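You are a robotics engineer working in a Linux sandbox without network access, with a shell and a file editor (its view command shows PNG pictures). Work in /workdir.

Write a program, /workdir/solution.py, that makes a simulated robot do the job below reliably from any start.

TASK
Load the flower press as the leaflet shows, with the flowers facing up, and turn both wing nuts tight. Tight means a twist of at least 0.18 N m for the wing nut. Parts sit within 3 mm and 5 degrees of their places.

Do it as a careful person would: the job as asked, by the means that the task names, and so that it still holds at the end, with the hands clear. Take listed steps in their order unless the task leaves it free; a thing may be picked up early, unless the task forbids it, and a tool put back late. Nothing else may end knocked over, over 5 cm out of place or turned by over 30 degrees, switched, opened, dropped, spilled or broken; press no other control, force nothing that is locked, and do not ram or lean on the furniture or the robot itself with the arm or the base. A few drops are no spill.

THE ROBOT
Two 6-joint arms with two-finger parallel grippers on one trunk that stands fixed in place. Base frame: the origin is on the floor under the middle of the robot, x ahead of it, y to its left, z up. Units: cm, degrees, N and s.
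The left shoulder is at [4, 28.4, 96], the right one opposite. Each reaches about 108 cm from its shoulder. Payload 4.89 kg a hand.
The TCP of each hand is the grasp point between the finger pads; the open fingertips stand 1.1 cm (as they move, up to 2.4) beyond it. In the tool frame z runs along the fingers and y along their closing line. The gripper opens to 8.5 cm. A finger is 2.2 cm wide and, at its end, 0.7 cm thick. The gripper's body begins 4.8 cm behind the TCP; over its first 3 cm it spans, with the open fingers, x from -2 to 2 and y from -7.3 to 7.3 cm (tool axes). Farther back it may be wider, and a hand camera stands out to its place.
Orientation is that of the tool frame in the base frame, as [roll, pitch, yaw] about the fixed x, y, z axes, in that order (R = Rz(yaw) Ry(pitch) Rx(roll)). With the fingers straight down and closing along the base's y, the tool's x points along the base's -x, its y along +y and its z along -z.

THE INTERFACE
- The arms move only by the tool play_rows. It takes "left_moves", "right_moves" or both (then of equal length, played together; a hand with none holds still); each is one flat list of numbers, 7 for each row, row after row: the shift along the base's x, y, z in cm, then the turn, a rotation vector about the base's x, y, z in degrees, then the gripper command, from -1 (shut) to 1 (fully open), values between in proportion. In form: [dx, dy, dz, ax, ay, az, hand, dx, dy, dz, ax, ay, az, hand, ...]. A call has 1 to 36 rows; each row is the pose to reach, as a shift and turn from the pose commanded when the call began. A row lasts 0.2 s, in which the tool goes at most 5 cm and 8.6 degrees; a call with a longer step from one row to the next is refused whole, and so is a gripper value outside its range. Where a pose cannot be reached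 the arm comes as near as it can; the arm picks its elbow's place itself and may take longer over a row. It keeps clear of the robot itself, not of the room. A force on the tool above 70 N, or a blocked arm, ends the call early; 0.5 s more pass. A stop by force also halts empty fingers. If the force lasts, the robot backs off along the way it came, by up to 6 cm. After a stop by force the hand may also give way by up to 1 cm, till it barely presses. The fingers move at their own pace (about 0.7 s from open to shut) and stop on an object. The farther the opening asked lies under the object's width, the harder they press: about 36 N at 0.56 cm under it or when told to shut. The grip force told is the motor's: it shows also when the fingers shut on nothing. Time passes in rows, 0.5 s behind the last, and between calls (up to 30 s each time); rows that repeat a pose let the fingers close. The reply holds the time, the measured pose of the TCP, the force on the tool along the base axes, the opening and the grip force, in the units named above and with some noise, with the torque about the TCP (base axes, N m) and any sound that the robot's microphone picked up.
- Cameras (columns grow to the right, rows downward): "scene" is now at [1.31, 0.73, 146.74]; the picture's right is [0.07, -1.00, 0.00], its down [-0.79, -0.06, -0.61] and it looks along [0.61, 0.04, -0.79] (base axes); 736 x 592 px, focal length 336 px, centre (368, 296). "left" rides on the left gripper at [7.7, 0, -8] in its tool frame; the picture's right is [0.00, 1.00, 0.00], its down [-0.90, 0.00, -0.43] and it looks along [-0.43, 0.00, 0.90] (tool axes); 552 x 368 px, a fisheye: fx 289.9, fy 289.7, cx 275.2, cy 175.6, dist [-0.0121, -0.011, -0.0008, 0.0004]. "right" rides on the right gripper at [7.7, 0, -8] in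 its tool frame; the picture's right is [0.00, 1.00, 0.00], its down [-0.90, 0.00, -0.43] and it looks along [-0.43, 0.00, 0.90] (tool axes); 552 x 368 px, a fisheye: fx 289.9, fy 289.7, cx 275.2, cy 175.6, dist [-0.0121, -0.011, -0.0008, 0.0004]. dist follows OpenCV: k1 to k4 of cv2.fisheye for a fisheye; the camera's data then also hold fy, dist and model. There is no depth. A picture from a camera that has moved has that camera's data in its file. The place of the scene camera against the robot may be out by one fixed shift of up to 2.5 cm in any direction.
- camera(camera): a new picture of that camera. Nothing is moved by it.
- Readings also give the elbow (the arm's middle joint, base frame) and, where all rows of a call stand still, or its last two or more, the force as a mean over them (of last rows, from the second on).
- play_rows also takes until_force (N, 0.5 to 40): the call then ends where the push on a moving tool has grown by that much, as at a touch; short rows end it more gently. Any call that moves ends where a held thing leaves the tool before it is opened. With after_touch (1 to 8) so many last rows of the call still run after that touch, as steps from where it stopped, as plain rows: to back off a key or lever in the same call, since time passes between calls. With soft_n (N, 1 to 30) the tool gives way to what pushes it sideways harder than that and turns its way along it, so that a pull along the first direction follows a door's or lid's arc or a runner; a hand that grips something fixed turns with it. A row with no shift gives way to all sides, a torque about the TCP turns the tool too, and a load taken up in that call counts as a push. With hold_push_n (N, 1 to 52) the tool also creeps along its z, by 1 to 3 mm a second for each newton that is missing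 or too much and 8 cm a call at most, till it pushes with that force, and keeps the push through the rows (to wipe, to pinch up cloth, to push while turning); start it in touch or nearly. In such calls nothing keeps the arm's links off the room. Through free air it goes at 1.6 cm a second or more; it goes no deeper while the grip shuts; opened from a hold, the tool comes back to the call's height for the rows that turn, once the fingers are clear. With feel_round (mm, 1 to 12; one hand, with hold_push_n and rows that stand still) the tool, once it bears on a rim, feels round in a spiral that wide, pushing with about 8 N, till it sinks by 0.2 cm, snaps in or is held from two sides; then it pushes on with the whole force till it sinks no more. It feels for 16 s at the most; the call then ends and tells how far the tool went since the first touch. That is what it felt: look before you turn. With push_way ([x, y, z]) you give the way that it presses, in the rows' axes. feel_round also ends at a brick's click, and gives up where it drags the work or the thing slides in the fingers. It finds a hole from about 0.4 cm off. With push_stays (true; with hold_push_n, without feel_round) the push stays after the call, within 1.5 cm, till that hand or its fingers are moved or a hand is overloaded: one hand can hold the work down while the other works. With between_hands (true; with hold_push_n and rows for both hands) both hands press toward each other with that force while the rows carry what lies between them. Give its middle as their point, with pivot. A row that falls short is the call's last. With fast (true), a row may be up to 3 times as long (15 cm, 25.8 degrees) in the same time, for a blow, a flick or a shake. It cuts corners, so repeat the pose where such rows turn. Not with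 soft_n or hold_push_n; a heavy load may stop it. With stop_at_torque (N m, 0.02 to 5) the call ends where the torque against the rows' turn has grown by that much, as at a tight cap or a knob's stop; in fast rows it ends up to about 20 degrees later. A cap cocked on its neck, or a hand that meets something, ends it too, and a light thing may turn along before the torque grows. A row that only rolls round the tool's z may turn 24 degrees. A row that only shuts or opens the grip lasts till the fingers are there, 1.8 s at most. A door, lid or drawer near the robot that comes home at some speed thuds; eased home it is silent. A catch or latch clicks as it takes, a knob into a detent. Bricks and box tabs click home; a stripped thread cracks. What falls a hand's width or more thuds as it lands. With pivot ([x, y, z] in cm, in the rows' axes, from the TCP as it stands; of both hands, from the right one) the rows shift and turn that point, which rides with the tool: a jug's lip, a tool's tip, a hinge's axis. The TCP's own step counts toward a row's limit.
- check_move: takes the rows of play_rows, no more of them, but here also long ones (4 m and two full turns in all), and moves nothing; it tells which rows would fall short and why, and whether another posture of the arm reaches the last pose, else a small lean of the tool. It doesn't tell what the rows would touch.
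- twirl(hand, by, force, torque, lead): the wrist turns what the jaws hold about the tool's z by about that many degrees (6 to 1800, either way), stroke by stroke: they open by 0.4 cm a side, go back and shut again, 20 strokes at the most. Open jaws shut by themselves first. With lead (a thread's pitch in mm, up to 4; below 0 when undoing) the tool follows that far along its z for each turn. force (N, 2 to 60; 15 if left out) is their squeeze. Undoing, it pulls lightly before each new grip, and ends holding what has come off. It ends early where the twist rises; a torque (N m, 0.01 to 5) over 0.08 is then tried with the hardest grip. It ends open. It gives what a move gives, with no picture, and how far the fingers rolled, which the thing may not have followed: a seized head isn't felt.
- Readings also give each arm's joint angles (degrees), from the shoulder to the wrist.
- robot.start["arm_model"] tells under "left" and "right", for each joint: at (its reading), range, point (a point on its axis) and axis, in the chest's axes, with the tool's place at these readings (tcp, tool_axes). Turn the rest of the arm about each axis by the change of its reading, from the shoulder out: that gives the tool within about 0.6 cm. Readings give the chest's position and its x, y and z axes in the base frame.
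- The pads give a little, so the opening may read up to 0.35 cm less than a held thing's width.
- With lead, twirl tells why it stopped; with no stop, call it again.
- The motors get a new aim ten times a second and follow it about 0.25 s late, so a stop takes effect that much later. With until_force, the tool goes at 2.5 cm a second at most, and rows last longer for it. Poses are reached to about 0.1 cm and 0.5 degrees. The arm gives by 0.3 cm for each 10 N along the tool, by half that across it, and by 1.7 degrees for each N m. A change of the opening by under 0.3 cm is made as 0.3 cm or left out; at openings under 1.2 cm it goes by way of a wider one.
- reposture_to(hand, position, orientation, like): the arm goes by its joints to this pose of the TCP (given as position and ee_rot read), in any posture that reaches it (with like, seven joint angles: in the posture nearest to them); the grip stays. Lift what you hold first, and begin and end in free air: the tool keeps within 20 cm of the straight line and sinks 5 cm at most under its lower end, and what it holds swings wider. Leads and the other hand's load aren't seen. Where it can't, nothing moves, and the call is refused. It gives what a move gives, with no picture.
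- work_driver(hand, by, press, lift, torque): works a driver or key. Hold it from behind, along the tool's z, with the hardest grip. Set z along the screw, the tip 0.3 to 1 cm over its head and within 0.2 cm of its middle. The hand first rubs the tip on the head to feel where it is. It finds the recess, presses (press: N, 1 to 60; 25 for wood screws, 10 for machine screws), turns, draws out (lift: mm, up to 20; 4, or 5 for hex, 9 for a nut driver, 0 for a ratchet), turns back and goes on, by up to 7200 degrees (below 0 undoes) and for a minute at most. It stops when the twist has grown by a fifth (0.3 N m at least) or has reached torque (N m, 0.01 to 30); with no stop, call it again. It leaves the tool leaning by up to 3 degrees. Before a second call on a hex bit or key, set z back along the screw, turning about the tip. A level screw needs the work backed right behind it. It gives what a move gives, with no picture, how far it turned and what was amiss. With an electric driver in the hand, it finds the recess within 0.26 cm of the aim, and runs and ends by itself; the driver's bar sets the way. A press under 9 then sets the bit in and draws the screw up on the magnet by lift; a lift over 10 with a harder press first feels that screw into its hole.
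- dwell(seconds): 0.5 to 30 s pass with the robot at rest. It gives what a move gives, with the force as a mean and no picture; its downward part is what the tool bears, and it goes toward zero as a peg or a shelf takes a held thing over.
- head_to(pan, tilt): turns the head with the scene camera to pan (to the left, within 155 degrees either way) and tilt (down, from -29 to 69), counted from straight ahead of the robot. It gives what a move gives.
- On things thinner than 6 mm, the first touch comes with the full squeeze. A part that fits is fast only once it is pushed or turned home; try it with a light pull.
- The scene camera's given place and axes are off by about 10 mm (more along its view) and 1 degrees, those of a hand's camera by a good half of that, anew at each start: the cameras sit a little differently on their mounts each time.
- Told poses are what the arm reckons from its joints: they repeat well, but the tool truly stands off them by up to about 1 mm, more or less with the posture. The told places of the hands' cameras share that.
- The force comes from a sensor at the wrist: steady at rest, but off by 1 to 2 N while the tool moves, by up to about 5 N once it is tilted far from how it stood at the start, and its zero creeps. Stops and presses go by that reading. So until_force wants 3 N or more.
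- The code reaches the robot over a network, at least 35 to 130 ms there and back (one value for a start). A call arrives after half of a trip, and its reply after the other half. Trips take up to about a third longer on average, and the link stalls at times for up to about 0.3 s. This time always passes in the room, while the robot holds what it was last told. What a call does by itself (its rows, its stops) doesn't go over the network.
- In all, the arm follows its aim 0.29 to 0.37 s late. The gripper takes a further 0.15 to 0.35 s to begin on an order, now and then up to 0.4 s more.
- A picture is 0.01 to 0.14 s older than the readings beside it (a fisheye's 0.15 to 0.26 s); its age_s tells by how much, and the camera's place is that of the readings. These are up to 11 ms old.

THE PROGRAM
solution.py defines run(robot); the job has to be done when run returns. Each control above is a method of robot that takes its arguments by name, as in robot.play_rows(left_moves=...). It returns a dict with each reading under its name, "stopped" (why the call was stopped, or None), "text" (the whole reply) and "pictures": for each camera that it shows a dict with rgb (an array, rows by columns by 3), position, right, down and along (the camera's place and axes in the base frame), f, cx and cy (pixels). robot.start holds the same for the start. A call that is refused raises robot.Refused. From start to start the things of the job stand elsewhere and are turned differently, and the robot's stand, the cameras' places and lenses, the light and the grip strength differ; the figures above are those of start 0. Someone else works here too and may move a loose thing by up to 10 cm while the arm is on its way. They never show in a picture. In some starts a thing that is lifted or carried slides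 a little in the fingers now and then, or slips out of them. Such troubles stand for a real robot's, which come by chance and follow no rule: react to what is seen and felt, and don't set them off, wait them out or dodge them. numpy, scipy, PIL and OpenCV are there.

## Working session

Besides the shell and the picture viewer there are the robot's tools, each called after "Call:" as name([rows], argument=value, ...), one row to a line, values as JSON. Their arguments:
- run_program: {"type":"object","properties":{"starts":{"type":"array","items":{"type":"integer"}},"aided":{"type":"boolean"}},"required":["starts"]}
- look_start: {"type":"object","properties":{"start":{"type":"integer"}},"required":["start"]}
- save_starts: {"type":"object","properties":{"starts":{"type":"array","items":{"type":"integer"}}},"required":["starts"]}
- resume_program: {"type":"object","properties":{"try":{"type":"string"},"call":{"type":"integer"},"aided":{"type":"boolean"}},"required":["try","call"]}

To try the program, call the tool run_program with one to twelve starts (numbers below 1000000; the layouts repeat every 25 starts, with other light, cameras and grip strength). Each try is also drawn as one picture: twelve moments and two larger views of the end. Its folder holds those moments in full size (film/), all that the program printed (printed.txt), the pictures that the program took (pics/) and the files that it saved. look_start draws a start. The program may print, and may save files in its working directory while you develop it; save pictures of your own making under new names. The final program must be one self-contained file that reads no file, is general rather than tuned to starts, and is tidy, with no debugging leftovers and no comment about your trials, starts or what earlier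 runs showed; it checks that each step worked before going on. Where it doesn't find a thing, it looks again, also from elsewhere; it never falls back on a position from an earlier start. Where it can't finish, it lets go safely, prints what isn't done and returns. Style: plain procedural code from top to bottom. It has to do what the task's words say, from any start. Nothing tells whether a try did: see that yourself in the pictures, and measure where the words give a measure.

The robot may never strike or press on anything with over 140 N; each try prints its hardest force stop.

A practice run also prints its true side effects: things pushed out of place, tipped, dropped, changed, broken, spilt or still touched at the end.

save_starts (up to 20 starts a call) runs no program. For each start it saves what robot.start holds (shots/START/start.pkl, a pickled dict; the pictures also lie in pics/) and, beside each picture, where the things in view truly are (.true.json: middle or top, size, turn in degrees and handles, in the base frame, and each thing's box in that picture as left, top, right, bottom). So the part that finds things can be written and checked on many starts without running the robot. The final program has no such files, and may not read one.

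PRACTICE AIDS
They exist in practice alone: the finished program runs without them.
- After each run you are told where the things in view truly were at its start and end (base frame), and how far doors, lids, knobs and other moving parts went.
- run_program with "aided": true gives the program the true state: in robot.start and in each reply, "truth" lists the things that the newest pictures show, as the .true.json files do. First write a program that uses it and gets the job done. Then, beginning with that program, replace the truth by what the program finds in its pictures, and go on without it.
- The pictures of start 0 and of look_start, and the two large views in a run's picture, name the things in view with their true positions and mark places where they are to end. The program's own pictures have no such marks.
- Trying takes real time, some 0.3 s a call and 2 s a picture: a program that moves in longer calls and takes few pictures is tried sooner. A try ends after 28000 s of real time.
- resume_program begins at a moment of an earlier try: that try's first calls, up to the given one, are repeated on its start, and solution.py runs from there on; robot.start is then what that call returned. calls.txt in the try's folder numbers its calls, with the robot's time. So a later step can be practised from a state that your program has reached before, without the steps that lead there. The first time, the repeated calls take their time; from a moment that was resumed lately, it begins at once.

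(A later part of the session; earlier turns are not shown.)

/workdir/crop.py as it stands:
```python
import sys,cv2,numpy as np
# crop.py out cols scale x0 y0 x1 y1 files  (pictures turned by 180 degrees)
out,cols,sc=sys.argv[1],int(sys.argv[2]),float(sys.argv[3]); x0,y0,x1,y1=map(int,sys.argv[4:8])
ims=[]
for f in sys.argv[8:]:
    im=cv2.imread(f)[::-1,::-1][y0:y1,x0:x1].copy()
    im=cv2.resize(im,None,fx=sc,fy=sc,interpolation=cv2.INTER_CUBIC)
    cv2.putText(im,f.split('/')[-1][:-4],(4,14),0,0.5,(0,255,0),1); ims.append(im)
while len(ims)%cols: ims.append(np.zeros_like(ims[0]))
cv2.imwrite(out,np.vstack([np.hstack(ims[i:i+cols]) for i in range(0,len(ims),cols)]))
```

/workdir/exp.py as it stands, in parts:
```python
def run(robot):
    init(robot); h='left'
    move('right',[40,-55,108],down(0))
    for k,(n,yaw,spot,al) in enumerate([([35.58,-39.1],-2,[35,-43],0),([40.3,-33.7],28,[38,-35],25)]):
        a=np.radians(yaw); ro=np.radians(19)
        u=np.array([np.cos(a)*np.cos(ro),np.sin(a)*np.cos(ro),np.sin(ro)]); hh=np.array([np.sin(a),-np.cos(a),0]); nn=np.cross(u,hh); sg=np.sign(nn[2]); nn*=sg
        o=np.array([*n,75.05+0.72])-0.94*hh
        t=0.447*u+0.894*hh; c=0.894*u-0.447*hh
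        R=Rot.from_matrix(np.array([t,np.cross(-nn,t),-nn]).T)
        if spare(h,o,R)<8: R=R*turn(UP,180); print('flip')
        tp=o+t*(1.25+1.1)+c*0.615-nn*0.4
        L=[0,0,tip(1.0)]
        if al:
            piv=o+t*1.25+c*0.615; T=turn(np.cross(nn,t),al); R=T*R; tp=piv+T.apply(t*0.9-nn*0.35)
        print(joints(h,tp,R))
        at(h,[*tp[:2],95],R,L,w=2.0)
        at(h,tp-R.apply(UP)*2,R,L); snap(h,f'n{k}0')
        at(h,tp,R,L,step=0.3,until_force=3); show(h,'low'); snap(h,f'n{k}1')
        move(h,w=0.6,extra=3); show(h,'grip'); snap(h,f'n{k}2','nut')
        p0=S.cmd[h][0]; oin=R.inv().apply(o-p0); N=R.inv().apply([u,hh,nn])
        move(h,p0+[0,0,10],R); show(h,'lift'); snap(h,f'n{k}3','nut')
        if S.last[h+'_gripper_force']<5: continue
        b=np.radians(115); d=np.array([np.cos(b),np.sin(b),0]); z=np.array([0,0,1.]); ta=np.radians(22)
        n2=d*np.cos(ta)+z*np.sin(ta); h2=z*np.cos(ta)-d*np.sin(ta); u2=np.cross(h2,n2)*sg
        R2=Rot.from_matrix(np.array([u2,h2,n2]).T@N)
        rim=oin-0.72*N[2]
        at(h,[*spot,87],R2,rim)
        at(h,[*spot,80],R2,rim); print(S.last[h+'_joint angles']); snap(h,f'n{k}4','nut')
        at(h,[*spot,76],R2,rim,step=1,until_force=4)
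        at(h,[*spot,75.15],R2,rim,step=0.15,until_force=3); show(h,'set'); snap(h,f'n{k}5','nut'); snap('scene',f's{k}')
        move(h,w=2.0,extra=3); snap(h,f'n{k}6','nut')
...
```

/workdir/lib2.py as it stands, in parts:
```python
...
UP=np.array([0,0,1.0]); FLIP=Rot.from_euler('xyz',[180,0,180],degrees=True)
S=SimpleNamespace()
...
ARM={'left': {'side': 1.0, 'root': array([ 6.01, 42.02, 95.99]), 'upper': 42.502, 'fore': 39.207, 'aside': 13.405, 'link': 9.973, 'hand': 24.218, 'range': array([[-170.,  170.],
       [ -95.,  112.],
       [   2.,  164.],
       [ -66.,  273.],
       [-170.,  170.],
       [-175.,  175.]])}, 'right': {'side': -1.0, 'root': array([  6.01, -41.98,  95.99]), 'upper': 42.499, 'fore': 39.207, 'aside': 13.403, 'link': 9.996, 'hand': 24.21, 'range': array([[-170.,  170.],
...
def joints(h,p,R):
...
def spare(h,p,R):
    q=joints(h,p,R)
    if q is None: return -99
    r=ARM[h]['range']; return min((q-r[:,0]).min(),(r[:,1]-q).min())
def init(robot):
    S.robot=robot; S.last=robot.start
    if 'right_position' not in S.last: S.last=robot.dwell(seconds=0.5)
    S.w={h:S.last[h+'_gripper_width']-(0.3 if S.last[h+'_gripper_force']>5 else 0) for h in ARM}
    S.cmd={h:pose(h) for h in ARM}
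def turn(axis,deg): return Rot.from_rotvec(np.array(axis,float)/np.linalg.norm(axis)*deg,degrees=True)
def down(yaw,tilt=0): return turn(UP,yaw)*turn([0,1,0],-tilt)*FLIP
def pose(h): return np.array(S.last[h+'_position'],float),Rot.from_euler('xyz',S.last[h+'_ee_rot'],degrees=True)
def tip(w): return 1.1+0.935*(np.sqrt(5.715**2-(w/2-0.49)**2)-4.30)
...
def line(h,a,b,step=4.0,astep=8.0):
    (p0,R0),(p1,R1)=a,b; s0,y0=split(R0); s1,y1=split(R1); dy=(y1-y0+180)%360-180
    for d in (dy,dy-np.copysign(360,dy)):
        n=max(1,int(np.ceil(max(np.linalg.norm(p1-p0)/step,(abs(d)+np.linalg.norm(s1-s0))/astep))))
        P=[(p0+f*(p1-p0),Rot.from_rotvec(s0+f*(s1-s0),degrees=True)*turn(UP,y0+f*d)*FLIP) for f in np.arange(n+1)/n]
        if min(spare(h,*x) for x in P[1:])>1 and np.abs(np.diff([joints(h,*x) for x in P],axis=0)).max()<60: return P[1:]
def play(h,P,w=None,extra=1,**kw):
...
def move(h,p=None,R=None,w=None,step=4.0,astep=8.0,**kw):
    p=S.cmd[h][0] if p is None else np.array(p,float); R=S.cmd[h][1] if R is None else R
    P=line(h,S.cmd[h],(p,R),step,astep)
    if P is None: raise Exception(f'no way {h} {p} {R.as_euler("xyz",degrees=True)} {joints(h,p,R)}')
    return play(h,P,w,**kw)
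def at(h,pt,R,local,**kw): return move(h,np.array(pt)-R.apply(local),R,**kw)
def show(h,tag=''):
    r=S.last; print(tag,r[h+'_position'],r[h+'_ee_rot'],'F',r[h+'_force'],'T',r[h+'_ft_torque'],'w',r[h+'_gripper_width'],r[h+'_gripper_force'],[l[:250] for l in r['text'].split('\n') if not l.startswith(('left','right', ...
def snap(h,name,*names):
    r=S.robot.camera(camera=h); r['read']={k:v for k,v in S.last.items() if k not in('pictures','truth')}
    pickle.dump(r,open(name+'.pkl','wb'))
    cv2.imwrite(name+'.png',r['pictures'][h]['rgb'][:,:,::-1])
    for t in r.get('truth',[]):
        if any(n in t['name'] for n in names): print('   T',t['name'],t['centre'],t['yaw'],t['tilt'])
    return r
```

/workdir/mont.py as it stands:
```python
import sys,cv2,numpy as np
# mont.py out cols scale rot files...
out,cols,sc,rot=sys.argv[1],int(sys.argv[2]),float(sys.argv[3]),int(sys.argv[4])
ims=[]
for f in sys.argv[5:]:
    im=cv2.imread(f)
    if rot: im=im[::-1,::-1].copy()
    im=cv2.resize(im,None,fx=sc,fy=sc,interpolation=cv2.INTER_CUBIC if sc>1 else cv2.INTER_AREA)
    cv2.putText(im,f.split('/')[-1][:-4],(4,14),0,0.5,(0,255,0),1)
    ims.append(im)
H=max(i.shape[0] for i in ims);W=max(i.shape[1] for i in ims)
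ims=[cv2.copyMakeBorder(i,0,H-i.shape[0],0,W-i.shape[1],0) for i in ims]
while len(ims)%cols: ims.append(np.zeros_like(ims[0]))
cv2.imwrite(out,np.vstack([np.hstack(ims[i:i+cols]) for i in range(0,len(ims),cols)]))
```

Call:
run_program(starts=[11,17], aided=true)

```text
start 11: the program ran to its end; ended at 9 s after 8 calls; force stops 0; side effects: none; picture: runs/013_start11/film.png
truly, at the start (base frame, cm): press base middle [72.1, 25.4, 78.2], turned -45.0 degrees; pink flower blotter middle [47.0, 37.8, 76.2], turned -45.0 degrees; plain blotter middle [52.9, 43.7, 76.2], turned -45.0 degrees; blue flower blotter middle [90.4, 6.2, 76.2], turned -45.0 degrees; plain blotter middle [41.0, 31.8, 76.2], turned -45.0 degrees; yellow flower blotter middle [58.8, 49.6, 76.3], turned -45.0 degrees; plain blotter middle [96.3, 12.2, 76.3], turned -45.0 degrees; press plate middle [84.4, 0.3, 76.6], turned -45.0 degrees; washer middle [76.0, -2.5, 75.9], turned -45.0 degrees; washer middle [81.7, -8.1, 75.9], turned -45.0 degrees; wing nut middle [65.0, 16.0, 75.7], turned -17.0 degrees; wing nut middle [68.4, 19.0, 75.8], turned 45.0 degrees; flower pressing board middle [68.6, 21.9, 75.1], turned -45.0 degrees; grey silicone mat middle [76.4, 26.6, 74.1], turned -135.0 degrees; flower press leaflet middle [95.1, 37.1, 87.4], turned -45.0 degrees; large blue mat middle [100.1, -21.6, 74.0], turned -141.0 degrees
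truly, at the end (base frame, cm): press base middle [72.1, 25.4, 78.2], turned -45.0 degrees; pink flower blotter middle [47.0, 37.8, 76.2], turned -45.0 degrees; plain blotter middle [52.9, 43.7, 76.2], turned -45.0 degrees; blue flower blotter middle [90.4, 6.2, 76.2], turned -45.0 degrees; plain blotter middle [41.0, 31.8, 76.2], turned -45.0 degrees; yellow flower blotter middle [58.8, 49.6, 76.3], turned -45.0 degrees; plain blotter middle [96.3, 12.2, 76.3], turned -45.0 degrees; press plate middle [84.4, 0.3, 76.6], turned -45.0 degrees; washer middle [76.0, -2.5, 75.9], turned -45.0 degrees; washer middle [81.7, -8.1, 75.9], turned -45.0 degrees; wing nut middle [65.0, 16.0, 75.7], turned -17.0 degrees; wing nut middle [68.4, 19.0, 75.8], turned 45.0 degrees; flower pressing board middle [68.6, 21.9, 75.1], turned -45.0 degrees; grey silicone mat middle [76.4, 26.6, 74.1], turned -135.0 degrees; flower press leaflet middle [95.1, 37.1, 87.4], turned -45.0 degrees; large blue mat middle [100.1, -21.6, 74.0], turned -141.0 degrees

start 17: the program ran to its end; ended at 9 s after 8 calls; force stops 0; side effects: none; picture: runs/013_start17/film.png
truly, at the start (base frame, cm): press base middle [50.2, -33.5, 78.2], turned 36.0 degrees; pink flower blotter middle [39.9, -11.5, 76.2], turned -90.0 degrees; plain blotter middle [48.3, -11.5, 76.2], turned -90.0 degrees; blue flower blotter middle [48.3, -64.5, 76.2], turned -90.0 degrees; plain blotter middle [31.5, -11.5, 76.2], turned -90.0 degrees; yellow flower blotter middle [56.7, -11.5, 76.3], turned -90.0 degrees; plain blotter middle [56.7, -64.5, 76.3], turned -90.0 degrees; press plate middle [39.9, -64.5, 76.6], turned -90.0 degrees; washer middle [32.0, -60.5, 75.9], turned -90.0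 degrees; washer middle [32.0, -68.5, 75.9], turned -90.0 degrees; wing nut middle [36.5, -33.0, 75.9], turned -90.0 degrees; wing nut middle [42.5, -46.1, 75.8], turned 39.0 degrees; flower pressing board middle [44.0, -38.0, 75.1], turned -90.0 degrees; grey silicone mat middle [52.8, -40.3, 74.1], turned 180.0 degrees; flower press leaflet middle [73.5, -46.0, 87.4], turned -90.0 degrees; cling film box middle [85.4, -0.5, 93.2], turned 180.0 degrees
truly, at the end (base frame, cm): press base middle [50.2, -33.5, 78.2], turned 36.0 degrees; pink flower blotter middle [39.9, -11.5, 76.2], turned -90.0 degrees; plain blotter middle [48.3, -11.5, 76.2], turned -90.0 degrees; blue flower blotter middle [48.3, -64.5, 76.2], turned -90.0 degrees; plain blotter middle [31.5, -11.5, 76.2], turned -90.0 degrees; yellow flower blotter middle [56.7, -11.5, 76.3], turned -90.0 degrees; plain blotter middle [56.7, -64.5, 76.3], turned -90.0 degrees; press plate middle [39.9, -64.5, 76.6], turned -90.0 degrees; washer middle [32.0, -60.5, 75.9], turned -90.0 degrees; washer middle [32.0, -68.5, 75.9], turned -90.0 degrees; wing nut middle [36.5, -33.0, 75.9], turned -90.0 degrees; wing nut middle [42.5, -46.1, 75.8], turned 39.0 degrees; flower pressing board middle [44.0, -38.0, 75.1], turned -90.0 degrees; grey silicone mat middle [52.8, -40.3, 74.1], turned 180.0 degrees; flower press leaflet middle [73.5, -46.0, 87.4], turned -90.0 degrees; cling film box middle [85.4, -0.5, 93.2], turned 180.0 degrees
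```

```bash
cd /workdir; python mont.py m.png 4 0.62 0 runs/013_start11/room?.png runs/013_start17/room?.png
```

```text
(no output)
```

View /workdir/m.png

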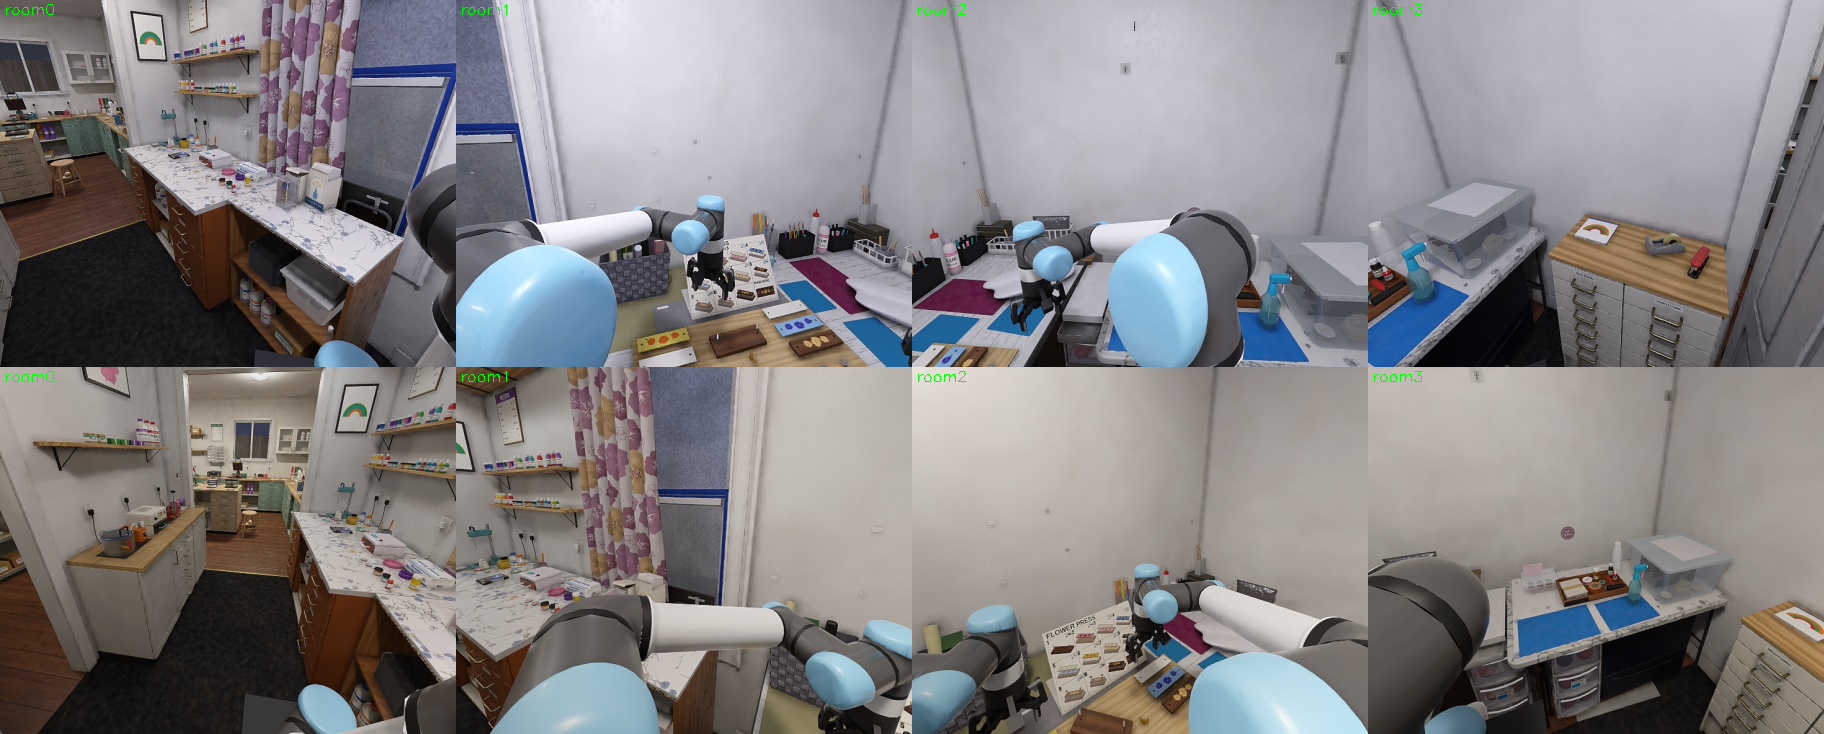

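```bash
cd /workdir; python - <<'E'
s=open('exp.py').read()
s=s.replace("move('right',[40,-55,108],down(0))","move('right',[44,-38,110]); move('right',[15,-85,120],down(-60))")
s=s.replace("""        if spare(h,o,R)<8: R=R*turn(UP,180); print('flip')\n""","")
s=s.replace("        print(joints(h,tp,R))","        if spare(h,tp,R)<8: R=R*turn(UP,180); print('flip')\n        print(joints(h,tp,R))")
s=s.replace("28,[38,-35],25","28,[38,-35],-20")
open('exp.py','w').write(s)
E
cat lib2.py exp.py > solution.py; python - <<'E'
exec(open('/workdir/lib2.py').read())
for n,yaw,al in [([40.3,-33.7],28,0),([40.3,-33.7],28,25),([40.3,-33.7],28,-20)]:
        a=np.radians(yaw); ro=np.radians(19)
        u=np.array([np.cos(a)*np.cos(ro),np.sin(a)*np.cos(ro),np.sin(ro)]); hh=np.array([np.sin(a),-np.cos(a),0]); nn=np.cross(u,hh); sg=np.sign(nn[2]); nn*=sg
        o=np.array([*n,75.05+0.72])-0.94*hh
        t=0.447*u+0.894*hh; c=0.894*u-0.447*hh
        R=Rot.from_matrix(np.array([t,np.cross(-nn,t),-nn]).T); R=turn(np.cross(nn,t),al)*R
        print(al,R.apply(UP),t,[(joints(h,o,R),joints(h,o,R*turn(UP,180))) for h in ARM])
E
```

```text
0 [ 0.28745962  0.15284499 -0.94551858] [ 0.79288255 -0.59093449  0.14552897] [(array([  61.82651116,   60.95019931,   56.32881338,  117.33874957,
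        108.99990956, -153.61843414]), array([ 61.82651116,  60.95019931,  56.32881338, 117.33874957,
       108.99990956,  26.38156586])), (array([ -17.87762771,   21.57196972,  160.49767009,  195.55012318,
         76.48437264, -160.83798949]), array([-17.87762771,  21.57196972, 160.49767009, 195.55012318,
        76.48437264,  19.16201051]))]
25 [-0.07471988  0.38838365 -0.91846343] [ 0.79288255 -0.59093449  0.14552897] [(array([  58.64926146,   81.97180023,    8.29290283,   68.29309739,
         97.94693359, -151.50158955]), array([58.64926146, 81.97180023,  8.29290283, 68.29309739, 97.94693359,
       28.49841045])), (array([ -22.5483887 ,   13.85389837,  146.56179346,  147.06705407,
         70.72869316, -173.12877497]), array([-22.5483887 ,  13.85389837, 146.56179346, 147.06705407,
        70.72869316,   6.87122503]))]
-20 [ 0.54143507 -0.05858077 -0.83869921] [ 0.79288255 -0.59093449  0.14552897] [(array([  64.12590165,   58.059906  ,   72.78559044,  149.8577502 ,
        117.49005427, -159.06409005]), array([ 64.12590165,  58.059906  ,  72.78559044, 149.8577502 ,
       117.49005427,  20.93590995])), (array([  -8.27297804,   50.70509497,  163.89820573,  247.5827442 ,
         88.85769512, -149.43587771]), array([ -8.27297804,  50.70509497, 163.89820573, 247.5827442 ,
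        88.85769512,  30.56412229]))]
```

```bash
cd /workdir; sed -i 's/28,\[38,-35\],-20/28,[38,-35],15/' exp.py; cat lib2.py exp.py > solution.py
```

```text
(no output)
```

Call:
resume_program(try="008_start18", call=104, aided=true)

```text
start 18: the program crashed; ended at 202 s after 3 calls; force stops 0; side effects: none; picture: runs/014_start18/film.png
truly, at the start (base frame, cm): press base middle [49.0, -38.0, 78.2], turned -90.0 degrees; pink flower blotter middle [39.9, -11.5, 76.2], turned -90.0 degrees; plain blotter middle [48.3, -11.5, 76.2], turned -90.0 degrees; blue flower blotter middle [48.3, -64.5, 76.2], turned -90.0 degrees; plain blotter middle [31.5, -11.5, 76.2], turned -90.0 degrees; yellow flower blotter middle [56.7, -11.5, 76.3], turned -90.0 degrees; plain blotter middle [56.7, -64.5, 76.3], turned -90.0 degrees; press plate middle [39.9, -64.5, 76.6], turned -90.0 degrees; washer middle [32.0, -60.5, 75.9], turned -90.0 degrees; washer middle [32.0, -68.5, 75.9], turned -90.0 degrees; wing nut middle [35.8, -39.1, 75.7], turned -2.0 degrees; wing nut middle [40.5, -33.6, 75.8], turned 28.0 degrees; flower press leaflet middle [73.5, -46.0, 87.4], turned -90.0 degrees; cling film box middle [85.4, -0.5, 93.2], turned -180.0 degrees; stencil wallet middle [85.0, -14.5, 90.7], turned -180.0 degrees; baking paper roll middle [86.5, -5.5, 88.8], turned -180.0 degrees
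truly, at the end (base frame, cm): press base middle [49.0, -38.0, 78.2], turned -90.0 degrees; pink flower blotter middle [48.9, -38.0, 77.0], turned -90.0 degrees; plain blotter middle [49.0, -38.0, 77.4], turned -90.0 degrees; blue flower blotter middle [48.9, -38.0, 77.8], turned -90.0 degrees; plain blotter middle [49.0, -37.9, 78.2], turned -90.0 degrees; yellow flower blotter middle [48.9, -38.0, 78.6], turned -90.0 degrees; plain blotter middle [48.9, -38.0, 79.0], turned -90.0 degrees; press plate middle [49.0, -38.1, 79.8], turned -90.0 degrees; washer middle [48.9, -30.0, 80.5], turned -92.0 degrees; washer middle [48.9, -46.0, 80.5], turned -90.0 degrees; wing nut middle [35.6, -39.1, 75.7], turned -2.0 degrees; wing nut middle [40.3, -33.7, 75.7], turned 28.0 degrees; flower pressing board middle [44.0, -38.0, 75.1], turned -90.0 degrees; grey silicone mat middle [52.8, -40.2, 74.1], turned 180.0 degrees; flower press leaflet middle [73.5, -46.0, 87.4], turned -90.0 degrees
flip
[ 65.02834945  65.19696937  49.76671026 123.83984446 106.86732249
  -1.72522646]
Traceback (most recent call last):
  File "solution.py", line 100, in run
    at(h,[*tp[:2],95],R,L,w=2.0)
    ~~^^^^^^^^^^^^^^^^^^^^^^^^^^
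  File "solution.py", line 75, in at
    def at(h,pt,R,local,**kw): return move(h,np.array(pt)-R.apply(local),R,**kw)
                                      ~~~~^^^^^^^^^^^^^^^^^^^^^^^^^^^^^^^^^^^^^^
  File "solution.py", line 74, in move
    return play(h,P,w,**kw)
  File "solution.py", line 67, in play
    if short: raise Exception(short[0])
              ^^^^^^^^^^^^^^^^^^^^^^^^^
Exception: left hand out of reach, approached as far as the arm can: row 18 (row 18: the arm would meet the other arm; short by 0.4 cm and 0.0 degrees)
```

```bash
cd /workdir; python - <<'E'
s=open('exp.py').read()
s=s.replace("h='left'","h='right'").replace("    move('right',[44,-38,110]); move('right',[15,-85,120],down(-60))\n","")
s=s.replace("-2,[35,-43],0)","-2,[35,-44],25)").replace("np.radians(115)","np.radians(-105)").replace("[38,-35],15","[37,-39],12")
open('exp.py','w').write(s)
E
cat lib2.py exp.py > solution.py
```

```text
(no output)
```

Call:
resume_program(try="008_start18", call=104, aided=true)

```text
start 18: the program crashed; ended at 203 s after 9 calls; force stops 0; side effects: fp nut0 is still touched; picture: runs/015_start18/film.png
truly, at the start (base frame, cm): press base middle [49.0, -38.0, 78.2], turned -90.0 degrees; pink flower blotter middle [39.9, -11.5, 76.2], turned -90.0 degrees; plain blotter middle [48.3, -11.5, 76.2], turned -90.0 degrees; blue flower blotter middle [48.3, -64.5, 76.2], turned -90.0 degrees; plain blotter middle [31.5, -11.5, 76.2], turned -90.0 degrees; yellow flower blotter middle [56.7, -11.5, 76.3], turned -90.0 degrees; plain blotter middle [56.7, -64.5, 76.3], turned -90.0 degrees; press plate middle [39.9, -64.5, 76.6], turned -90.0 degrees; washer middle [32.0, -60.5, 75.9], turned -90.0 degrees; washer middle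 [32.0, -68.5, 75.9], turned -90.0 degrees; wing nut middle [35.8, -39.1, 75.7], turned -2.0 degrees; wing nut middle [40.5, -33.6, 75.8], turned 28.0 degrees; flower press leaflet middle [73.5, -46.0, 87.4], turned -90.0 degrees; cling film box middle [85.4, -0.5, 93.2], turned -180.0 degrees; stencil wallet middle [85.0, -14.5, 90.7], turned -180.0 degrees; baking paper roll middle [86.5, -5.5, 88.8], turned -180.0 degrees
truly, at the end (base frame, cm): press base middle [49.0, -38.0, 78.2], turned -90.0 degrees; pink flower blotter middle [48.9, -38.0, 77.0], turned -90.0 degrees; plain blotter middle [49.0, -38.0, 77.4], turned -90.0 degrees; blue flower blotter middle [48.9, -38.0, 77.8], turned -90.0 degrees; plain blotter middle [49.0, -37.9, 78.2], turned -90.0 degrees; yellow flower blotter middle [48.9, -38.0, 78.6], turned -90.0 degrees; plain blotter middle [48.9, -38.0, 79.0], turned -90.0 degrees; press plate middle [49.0, -38.1, 79.8], turned -90.0 degrees; washer middle [48.9, -30.0, 80.5], turned -92.0 degrees; washer middle [48.9, -46.0, 80.5], turned -90.0 degrees; wing nut middle [35.4, -39.0, 85.7], turned -4.0 degrees; wing nut middle [40.3, -33.7, 75.7], turned 28.0 degrees; flower pressing board middle [44.0, -38.0, 75.1], turned -90.0 degrees; grey silicone mat middle [52.8, -40.2, 74.1], turned 180.0 degrees; flower press leaflet middle [73.5, -46.0, 87.4], turned -90.0 degrees
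flip
[-41.27580553  10.34448294 157.94216288 159.05866072  68.51382758
  18.6656222 ]
STOP stopped in row 8 (right hand): the force on the tool changed by as much as was asked; the 
low [36.78, -40.69, 77.95] [162.3, -15.7, 120.8] F [-0.1, 0.4, 4.4] T [-0.12, 0.17, 0.06] w 2.04 0.0 []
grip [36.78, -40.69, 77.95] [162.3, -15.7, 120.8] F [0.5, 1.0, 0.8] T [-0.16, 0.09, 0.02] w 0.95 20.5 []
   T wing nut [35.5, -39.0, 75.7] -4.0 89
   T wing nut [40.3, -33.7, 75.7] 28.0 90
lift [36.73, -40.65, 87.97] [162.3, -15.7, 120.8] F [1.0, 0.3, 0.1] T [-0.05, 0.14, 0.05] w 0.95 20.7 []
   T wing nut [35.4, -39.0, 85.7] -4.0 89
   T wing nut [40.3, -33.7, 75.7] 28.0 90
Traceback (most recent call last):
  File "solution.py", line 110, in run
    at(h,[*spot,87],R2,rim)
    ~~^^^^^^^^^^^^^^^^^^^^^
  File "solution.py", line 75, in at
    def at(h,pt,R,local,**kw): return move(h,np.array(pt)-R.apply(local),R,**kw)
                                      ~~~~^^^^^^^^^^^^^^^^^^^^^^^^^^^^^^^^^^^^^^
  File "solution.py", line 73, in move
    if P is None: raise Exception(f'no way {h} {p} {R.as_euler("xyz",degrees=True)} {joints(h,p,R)}')
                  ^^^^^^^^^^^^^^^^^^^^^^^^^^^^^^^^^^^^^^^^^^^^^^^^^^^^^^^^^^^^^^^^^^^^^^^^^^^^^^^^^^^
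Exception: no way right [ 32.84022665 -44.73427424  90.19488407] [-148.99609021   36.39040279  -74.76824499] [-76.63206627 -27.53008536 149.44027886  84.64285281  60.11341088
 178.26954588]
```

```bash
cd /workdir; python crop.py m.png 4 2.2 176 60 376 260 runs/015_start18/n0?.png
```

```text
(no output)
```

View /workdir/m.png

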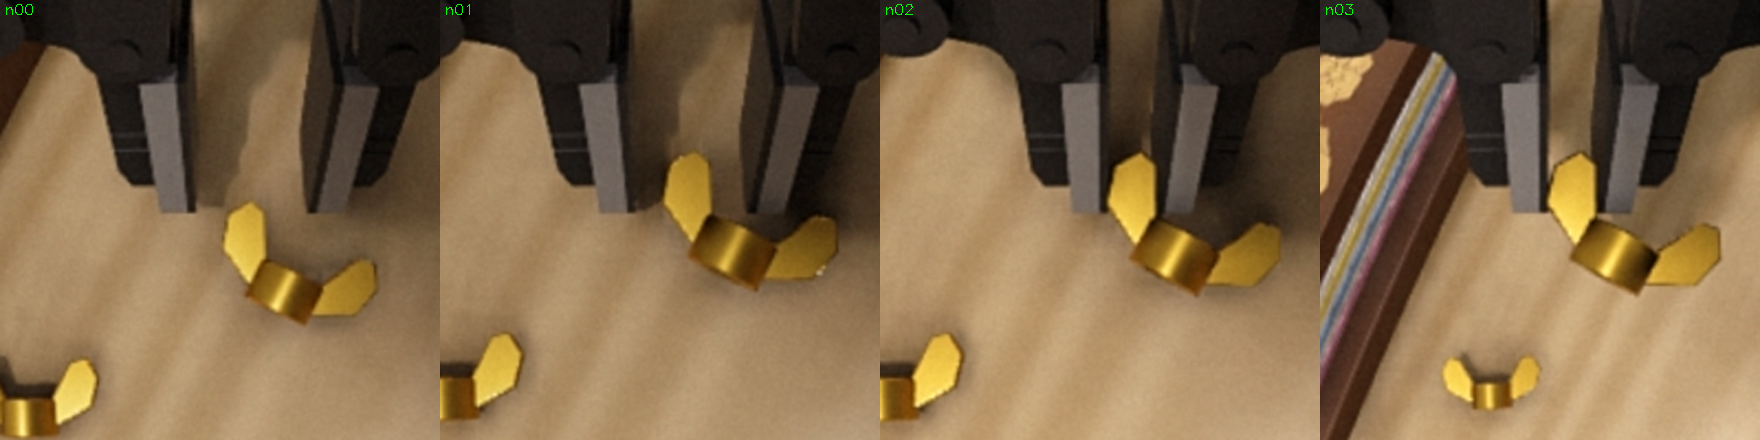

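```bash
cd /workdir; python - <<'E'
s=open('exp.py').read()
s=s.replace("if spare(h,tp,R)<8:","if 0:").replace("[37,-39],12","[37,-39],20")
open('exp.py','w').write(s)
E
cat lib2.py exp.py > solution.py
```

```text
(no output)
```

Call:
resume_program(try="008_start18", call=104, aided=true)

```text
start 18: the program crashed; ended at 210 s after 10 calls; force stops 0; side effects: fp nut0 is still touched; picture: runs/016_start18/film.png
truly, at the start (base frame, cm): press base middle [49.0, -38.0, 78.2], turned -90.0 degrees; pink flower blotter middle [39.9, -11.5, 76.2], turned -90.0 degrees; plain blotter middle [48.3, -11.5, 76.2], turned -90.0 degrees; blue flower blotter middle [48.3, -64.5, 76.2], turned -90.0 degrees; plain blotter middle [31.5, -11.5, 76.2], turned -90.0 degrees; yellow flower blotter middle [56.7, -11.5, 76.3], turned -90.0 degrees; plain blotter middle [56.7, -64.5, 76.3], turned -90.0 degrees; press plate middle [39.9, -64.5, 76.6], turned -90.0 degrees; washer middle [32.0, -60.5, 75.9], turned -90.0 degrees; washer middle [32.0, -68.5, 75.9], turned -90.0 degrees; wing nut middle [35.8, -39.1, 75.7], turned -2.0 degrees; wing nut middle [40.5, -33.6, 75.8], turned 28.0 degrees; flower press leaflet middle [73.5, -46.0, 87.4], turned -90.0 degrees; cling film box middle [85.4, -0.5, 93.2], turned -180.0 degrees; stencil wallet middle [85.0, -14.5, 90.7], turned -180.0 degrees; baking paper roll middle [86.5, -5.5, 88.8], turned -180.0 degrees
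truly, at the end (base frame, cm): press base middle [49.0, -38.0, 78.2], turned -90.0 degrees; pink flower blotter middle [48.9, -38.0, 77.0], turned -90.0 degrees; plain blotter middle [49.0, -38.0, 77.4], turned -90.0 degrees; blue flower blotter middle [48.9, -38.0, 77.8], turned -90.0 degrees; plain blotter middle [49.0, -37.9, 78.2], turned -90.0 degrees; yellow flower blotter middle [48.9, -38.0, 78.6], turned -90.0 degrees; plain blotter middle [48.9, -38.0, 79.0], turned -90.0 degrees; press plate middle [49.0, -38.1, 79.8], turned -90.0 degrees; washer middle [48.9, -30.0, 80.5], turned -92.0 degrees; washer middle [48.9, -46.0, 80.5], turned -90.0 degrees; wing nut middle [36.2, -41.9, 88.2], turned -143.0 degrees; wing nut middle [40.3, -33.7, 75.7], turned 28.0 degrees; flower pressing board middle [44.0, -38.0, 75.1], turned -90.0 degrees; grey silicone mat middle [52.8, -40.2, 74.1], turned 180.0 degrees; flower press leaflet middle [73.5, -46.0, 87.4], turned -90.0 degrees
[ -41.27580553   10.34448294  157.94216288  159.05866072   68.51382758
 -161.3343778 ]
STOP stopped in row 8 (right hand): the force on the tool changed by as much as was asked; the 
low [36.71, -40.68, 77.95] [-162.5, 15.3, -59.1] F [0.1, 1.3, 2.4] T [-0.19, 0.12, 0.02] w 2.04 0.1 []
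grip [36.71, -40.68, 77.96] [-162.5, 15.3, -59.1] F [0.4, 1.1, 0.9] T [-0.13, 0.07, 0.01] w 0.95 18.4 []
   T wing nut [35.4, -39.1, 75.7] -5.0 90
   T wing nut [40.3, -33.7, 75.7] 28.0 90
lift [36.68, -40.65, 88.0] [-162.5, 15.3, -59.1] F [0.4, 1.0, -0.1] T [-0.14, 0.08, 0.02] w 0.95 18.6 []
   T wing nut [35.4, -39.1, 85.7] -4.0 90
   T wing nut [40.3, -33.7, 75.7] 28.0 90
Traceback (most recent call last):
  File "solution.py", line 110, in run
    at(h,[*spot,87],R2,rim)
    ~~^^^^^^^^^^^^^^^^^^^^^
  File "solution.py", line 75, in at
    def at(h,pt,R,local,**kw): return move(h,np.array(pt)-R.apply(local),R,**kw)
                                      ~~~~^^^^^^^^^^^^^^^^^^^^^^^^^^^^^^^^^^^^^^
  File "solution.py", line 74, in move
    return play(h,P,w,**kw)
  File "solution.py", line 67, in play
    if short: raise Exception(short[0])
              ^^^^^^^^^^^^^^^^^^^^^^^^^
Exception: right hand out of reach, approached as far as the arm can: row 21 (row 21: the arm would meet the robot's body; short by 0.1 cm and 5.0 degrees)
```

```bash
cd /workdir; cat >> lib2.py <<'E'
def check(h,P):
    p0,R0=S.cmd[h]
    rows=[float(x) for p,R in P for x in (*(p-p0),*(R*R0.inv()).as_rotvec(degrees=True),0)]
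    return S.robot.check_move(**{h+'_moves':rows})
E
python - <<'E'
s=open('exp.py').read()
s=s.replace("""        b=np.radians(-105); d=""","""        b=np.radians(AZ); d=""").replace("def run(robot):","AZ=75\ndef run(robot):")
s=s.replace("[35,-44],25","[36,-24],25").replace("[37,-39],20","[36,-34],20")
s=s.replace("        at(h,[*spot,87],R2,rim)\n","""        r=check(h,line(h,S.cmd[h],(np.array([*spot,87])-R2.apply(rim),R2))[::3]); print(r)\n        at(h,[*spot,87],R2,rim)\n""")
open('exp.py','w').write(s)
E
cat lib2.py exp.py > solution.py;  python - <<'E'
exec(open('/workdir/lib2.py').read())
for az in range(-180,180,30):
    R=down(az,-45)
    print(az,[joints('right',np.array([*s,77.])-R.apply([0,0,2]),R).round() if spare('right',np.array([*s,77.])-R.apply([0,0,2]),R)>-99 else None for s in ([36,-24],[36,-44])])
E
```

```text
-180 [array([  19.,   62.,  164.,  270.,  103., -167.]), None]
-150 [array([-23., 119., 173., 323.,  56., 137.]), array([-87.,  -6., 175., 145.,  51.,  54.])]
-120 [array([-35.,  33., 173., 202.,  45.,  83.]), array([-70.,   5., 157., 129.,  57.,  40.])]
-90 [array([-28.,  11., 155., 141.,  51.,  54.]), array([-56.,  13., 142., 115.,  67.,  25.])]
-60 [array([-17.,  16., 138., 118.,  61.,  33.]), array([-43.,  19., 130., 106.,  78.,  12.])]
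-30 [array([ -6.,  23., 125., 105.,  73.,  18.]), array([-30.,  23., 123., 101.,  90.,  -0.])]
0 [array([  5.,  27., 116.,  98.,  86.,   4.]), array([-18.,  24., 122., 102., 103., -13.])]
30 [array([ 16.,  29., 113.,  98., 100., -10.]), array([ -8.,  23., 126., 110., 116., -29.])]
60 [array([ 26.,  27., 117., 105., 113., -26.]), array([  1.,  20., 136., 129., 127., -50.])]
90 [array([ 34.,  24., 127., 122., 126., -46.]), array([  6.,  22., 150., 166., 135., -82.])]
120 [array([ 39.,  24., 141., 156., 134., -77.]), array([   2.,   45.,  162.,  232.,  129., -127.])]
150 [array([  37.,   36.,  154.,  211.,  131., -121.]), array([-31., 112., 170., 327.,  89., 179.])]
```

Call:
resume_program(try="008_start18", call=104, aided=true)

```text
start 18: the program ran to its end; ended at 270 s after 51 calls; force stops 0; side effects: none; picture: runs/017_start18/film.png
truly, at the start (base frame, cm): press base middle [49.0, -38.0, 78.2], turned -90.0 degrees; pink flower blotter middle [39.9, -11.5, 76.2], turned -90.0 degrees; plain blotter middle [48.3, -11.5, 76.2], turned -90.0 degrees; blue flower blotter middle [48.3, -64.5, 76.2], turned -90.0 degrees; plain blotter middle [31.5, -11.5, 76.2], turned -90.0 degrees; yellow flower blotter middle [56.7, -11.5, 76.3], turned -90.0 degrees; plain blotter middle [56.7, -64.5, 76.3], turned -90.0 degrees; press plate middle [39.9, -64.5, 76.6], turned -90.0 degrees; washer middle [32.0, -60.5, 75.9], turned -90.0 degrees; washer middle [32.0, -68.5, 75.9], turned -90.0 degrees; wing nut middle [35.8, -39.1, 75.7], turned -2.0 degrees; wing nut middle [40.5, -33.6, 75.8], turned 28.0 degrees; flower press leaflet middle [73.5, -46.0, 87.4], turned -90.0 degrees; cling film box middle [85.4, -0.5, 93.2], turned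 -180.0 degrees; stencil wallet middle [85.0, -14.5, 90.7], turned -180.0 degrees; baking paper roll middle [86.5, -5.5, 88.8], turned -180.0 degrees
truly, at the end (base frame, cm): press base middle [49.0, -38.0, 78.2], turned -90.0 degrees; pink flower blotter middle [48.9, -38.0, 77.0], turned -90.0 degrees; plain blotter middle [49.0, -38.0, 77.4], turned -90.0 degrees; blue flower blotter middle [48.9, -38.0, 77.8], turned -90.0 degrees; plain blotter middle [49.0, -37.9, 78.2], turned -90.0 degrees; yellow flower blotter middle [48.9, -38.0, 78.6], turned -90.0 degrees; plain blotter middle [49.0, -38.0, 79.0], turned -90.0 degrees; press plate middle [49.0, -38.1, 79.8], turned -90.0 degrees; washer middle [49.0, -30.0, 80.5], turned -92.0 degrees; washer middle [48.9, -46.0, 80.5], turned -90.0 degrees; wing nut middle [36.1, -23.5, 75.9], turned -11.0 degrees; wing nut middle [36.2, -33.3, 75.9], turned -16.0 degrees; flower pressing board middle [44.0, -38.0, 75.1], turned -90.0 degrees; grey silicone mat middle [52.8, -40.2, 74.1], turned 180.0 degrees; flower press leaflet middle [73.5, -46.0, 87.4], turned -90.0 degrees
otter', 'centre': [49.0, -38.0, 77.4], 'size': [19.0, 5.4, 0.4], 'yaw': -90.0, 'tilt': 0, 'foot_top_z': [77.2, 77.6]}, {'name': 'blue flower blotter', 'centre': [48.9, -38.0, 77.8], 'size': [19.0, 5.4, 0.4], 'yaw': -90.0, 'tilt': 0, 'foot_top_z': [77.6, 78.0]}, {'name': 'plain blotter', 'centre': [49.0, -37.9, 78.2], 'size': [19.0, 5.4, 0.4], 'yaw': -90.0, 'tilt': 0, 'foot_top_z': [78.0, 78.4]}, {'name': 'yellow flower blotter', 'centre': [48.9, -38.0, 78.6], 'size': [19.0, 5.4, 0.4], 'yaw': -90.0, 'tilt': 0, 'foot_top_z': [78.4, 78.8]}, {'name': 'plain blotter', 'centre': [48.9, -38.0, 79.0], 'size': [19.0, 5.4, 0.4], 'yaw': -90.0, 'tilt':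 0, 'foot_top_z': [78.8, 79.2]}, {'name': 'press plate', 'centre': [49.0, -38.1, 79.8], 'size': [19.0, 5.4, 1.2], 'yaw': -90.0, 'tilt': 0, 'foot_top_z': [79.2, 80.4]}, {'name': 'washer', 'centre': [48.9, -30.0, 80.5], 'size': [2.2, 2.2, 0.2], 'yaw': -92.0, 'tilt': 0, 'foot_top_z': [80.4, 80.6]}, {'name': 'washer', 'centre': [48.9, -46.0, 80.5], 'size': [2.2, 2.2, 0.2], 'yaw': -90.0, 'tilt': 0, 'foot_top_z': [80.4, 80.6]}, {'name': 'wing nut', 'centre': [36.1, -23.5, 75.9], 'size': [3.6, 1.5, 1.9], 'yaw': -11.0, 'tilt': 0, 'foot_top_z': [75.0, 76.9]}, {'name': 'wing nut', 'centre': [40.1, -33.6, 85.7], 'size': [3.6, 1.5, 1.9], 'yaw': 22.0, 'tilt': 90, 'foot_top_z': [84.4, 87.0]}, {'name': 'flower pressing board', 'centre': [44.0, -38.0, 75.1], 'size': [76.0, 34.0, 2.0], 'yaw': -90.0, 'tilt': 0, 'foot_top_z': [74.0, 76.2]}, {'name': 'grey silicone mat', 'centre': [52.8, -40.2, 74.1], 'size': [47.3, 61.5, 0.1], 'yaw': 180.0, 'tilt': 0, 'foot_top_z': [73.9, 74.2]}, {'name': 'flower press leaflet', 'centre': [73.5, -46.0, 87.4], 'size': [42.0, 19.3, 26.5], 'yaw': -90.0, 'tilt': 0, 'foot_top_z': [74.2, 100.7]}, {'name': 'olive craft mat', 'centre': [80.5, -30.7, 74.0], 'size': [44.0, 81.5, 0.1], 'yaw': -180.0, 'tilt': 0, 'foot_top_z': [73.9, 74.1]}], 'pictures': {}}
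[16.2, 20.0, 0.0, 122.9, 103.6, 124.7, -67.2]
   T wing nut [36.1, -23.5, 75.9] -11.0 0
   T wing nut [36.0, -33.7, 81.0] -16.0 20
set [37.97, -33.03, 78.1] [146.9, -40.6, -71.3] F [0.2, -0.4, -0.4] T [0.05, 0.0, -0.08] w 1.0 18.5 []
   T wing nut [36.1, -23.5, 75.9] -11.0 0
   T wing nut [35.9, -33.6, 76.2] -16.0 20
   T wing nut [36.1, -23.5, 75.9] -11.0 0
   T wing nut [36.2, -33.3, 75.9] -16.0 0
   T wing nut [36.1, -23.5, 75.9] -11.0 0
   T wing nut [36.2, -33.3, 75.9] -16.0 0
   T wing nut [36.1, -23.5, 75.9] -11.0 0
   T wing nut [36.2, -33.3, 75.9] -16.0 0
```

```bash
cd /workdir; cut -c1-420 runs/017_start18/printed.txt | grep -v "^   T"; python crop.py m.png 6 1.5 176 60 376 260 runs/017_start18/n0[1-7].png runs/017_start18/n1[1-5].png; tail -3 runs/017_start18/calls.txt
```

```text
[ -41.27580553   10.34448294  157.94216288  159.05866072   68.51382758
 -161.3343778 ]
STOP stopped in row 8 (right hand): the force on the tool changed by as much as was asked; the 
low [36.8, -40.65, 77.95] [-162.5, 15.3, -59.1] F [0.5, 0.7, 1.4] T [-0.16, 0.1, 0.05] w 2.04 0.1 []
grip [36.79, -40.64, 77.95] [-162.5, 15.3, -59.1] F [0.5, 0.5, 1.1] T [-0.1, 0.09, 0.04] w 0.95 19.1 []
lift [36.72, -40.6, 87.99] [-162.5, 15.3, -59.1] F [0.9, 0.6, -0.1] T [-0.08, 0.13, 0.04] w 0.95 19.4 []
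{'stopped': None, 'text': 'every row is in reach', 'every row is in reach': '', 'truth': [{'name': 'press base', 'centre': [49.0, -38.0, 78.2], 'size': [19.8, 8.0, 6.3], 'yaw': -90.0, 'tilt': 0, 'foot_top_z': [75.0, 81.3]}, {'name': 'pink flower blotter', 'centre': [48.9, -38.0, 77.0], 'size': [19.0, 5.4, 0.4], 'yaw': -90.0, 'tilt': 0, 'foot_top_z': [76.8, 77.2]}, {'name': 'plain blotter', 'centre': [49.0, -38.0, 77.
[25.0, 23.5, 0.0, 113.3, 96.3, 114.5, -60.8]
set [38.14, -23.24, 78.29] [149.1, -36.3, -74.7] F [0.9, -0.8, 0.5] T [0.18, 0.02, -0.14] w 0.95 18.9 []
[ -21.64016756   15.36849625  146.50276683  154.06469795   71.27524055
 -170.47848516]
STOP stopped in row 8 (right hand): the force on the tool changed by as much as was asked; the 
low [41.85, -34.3, 77.94] [-162.7, 10.7, -30.8] F [1.4, 0.8, 0.5] T [-0.14, 0.19, 0.08] w 1.96 0.1 []
grip [41.85, -34.29, 77.94] [-162.7, 10.7, -30.8] F [1.3, 0.4, 0.6] T [-0.07, 0.21, 0.07] w 1.0 18.3 []
lift [41.81, -34.27, 87.97] [-162.7, 10.7, -30.8] F [0.4, 0.0, -0.2] T [-0.01, 0.06, 0.02] w 1.0 18.0 []
{'stopped': None, 'text': 'every row is in reach', 'every row is in reach': '', 'truth': [{'name': 'press base', 'centre': [49.0, -38.0, 78.2], 'size': [19.8, 8.0, 6.3], 'yaw': -90.0, 'tilt': 0, 'foot_top_z': [75.0, 81.3]}, {'name': 'pink flower blotter', 'centre': [48.9, -38.0, 77.0], 'size': [19.0, 5.4, 0.4], 'yaw': -90.0, 'tilt': 0, 'foot_top_z': [76.8, 77.2]}, {'name': 'plain blotter', 'centre': [49.0, -38.0, 77.
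[16.2, 20.0, 0.0, 122.9, 103.6, 124.7, -67.2]
set [37.97, -33.03, 78.1] [146.9, -40.6, -71.3] F [0.2, -0.4, -0.4] T [0.05, 0.0, -0.08] w 1.0 18.5 []
153 267.5 s play_rows
154 269.3 s play_rows
155 269.4 s camera
```

View /workdir/m.png

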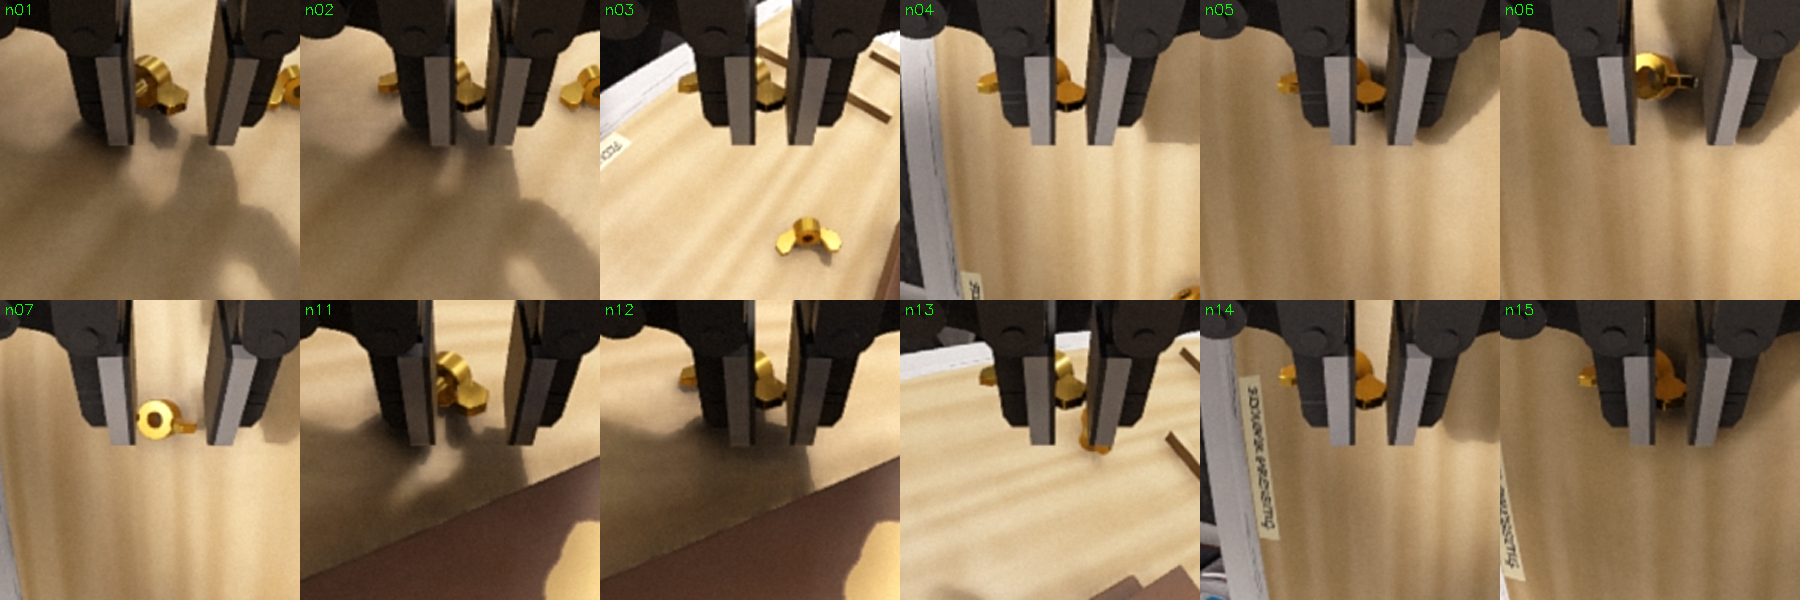

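```bash
cd /workdir; cat > exp.py <<'E'
def run(robot):
    init(robot); h='right'
    for k,(n,yaw,b) in enumerate([([36.1,-23.5],-11,[49,-30]),([36.2,-33.3],-16,[49,-46])]):
        R=down(yaw); L=[0,0,tip(1.4)]
        at(h,[*n,84],R,L,w=3.0); snap(h,f'a{k}0')
        at(h,[*n,77.5],R,L); at(h,[*n,75.3],R,L,step=0.3,until_force=3)
        move(h,w=1.1,extra=3); show(h,'grip'); snap(h,f'a{k}1','nut')
        at(h,[*n,85],R,L); R=down(100)
        at(h,[*b,85],R,L); at(h,[*b,82],R,L); snap(h,f'a{k}2','nut'); show(h,'over')
        at(h,[*b,80.7],R,L,step=0.1,until_force=3); show(h,'touch'); snap(h,f'a{k}3','nut')
        for s in range(3 if k==0 else 1):
            p,R=S.cmd[h]
            for j in range(2):
                p,R1=S.cmd[h]
                play(h,[(p,turn(UP,-a)*R1) for a in np.arange(15,91,15)],hold_push_n=4); show(h,'turned')
            snap(h,f'a{k}4{s}','nut','base')
            if s==0:
                move(h,S.cmd[h][0]+[0,0,0.3],step=0.1,until_force=5); show(h,'pull'); snap(h,f'a{k}5','nut','base')
                move(h,S.cmd[h][0]-[0,0,0.3],step=0.1,until_force=7); show(h,'back')
            if k==1: break
            move(h,w=4.8,extra=3); p,R1=S.cmd[h]
            play(h,[(p,turn(UP,a)*R1) for a in np.arange(20,181,20)]); snap(h,f'a{k}6{s}','nut')
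            move(h,w=1.1,extra=3); show(h,'regrip')
        move(h,w=4.8,extra=3); p,R1=S.cmd[h]
        play(h,[(p,turn(UP,a)*R1) for a in np.arange(15,91,15)]); snap(h,f'a{k}7','nut')
        for i in range(2):
            S.last=robot.twirl(hand=h,by=1800,force=15,torque=0.3,lead=1.0); S.cmd[h]=pose(h); S.w[h]=S.last[h+'_gripper_width']; show(h,'twirl'); snap(h,f'a{k}8{i}','nut','base')
        move(h,S.cmd[h][0]+[0,0,6],w=4.8)
E
cat lib2.py exp.py > solution.py
```

```text
(no output)
```

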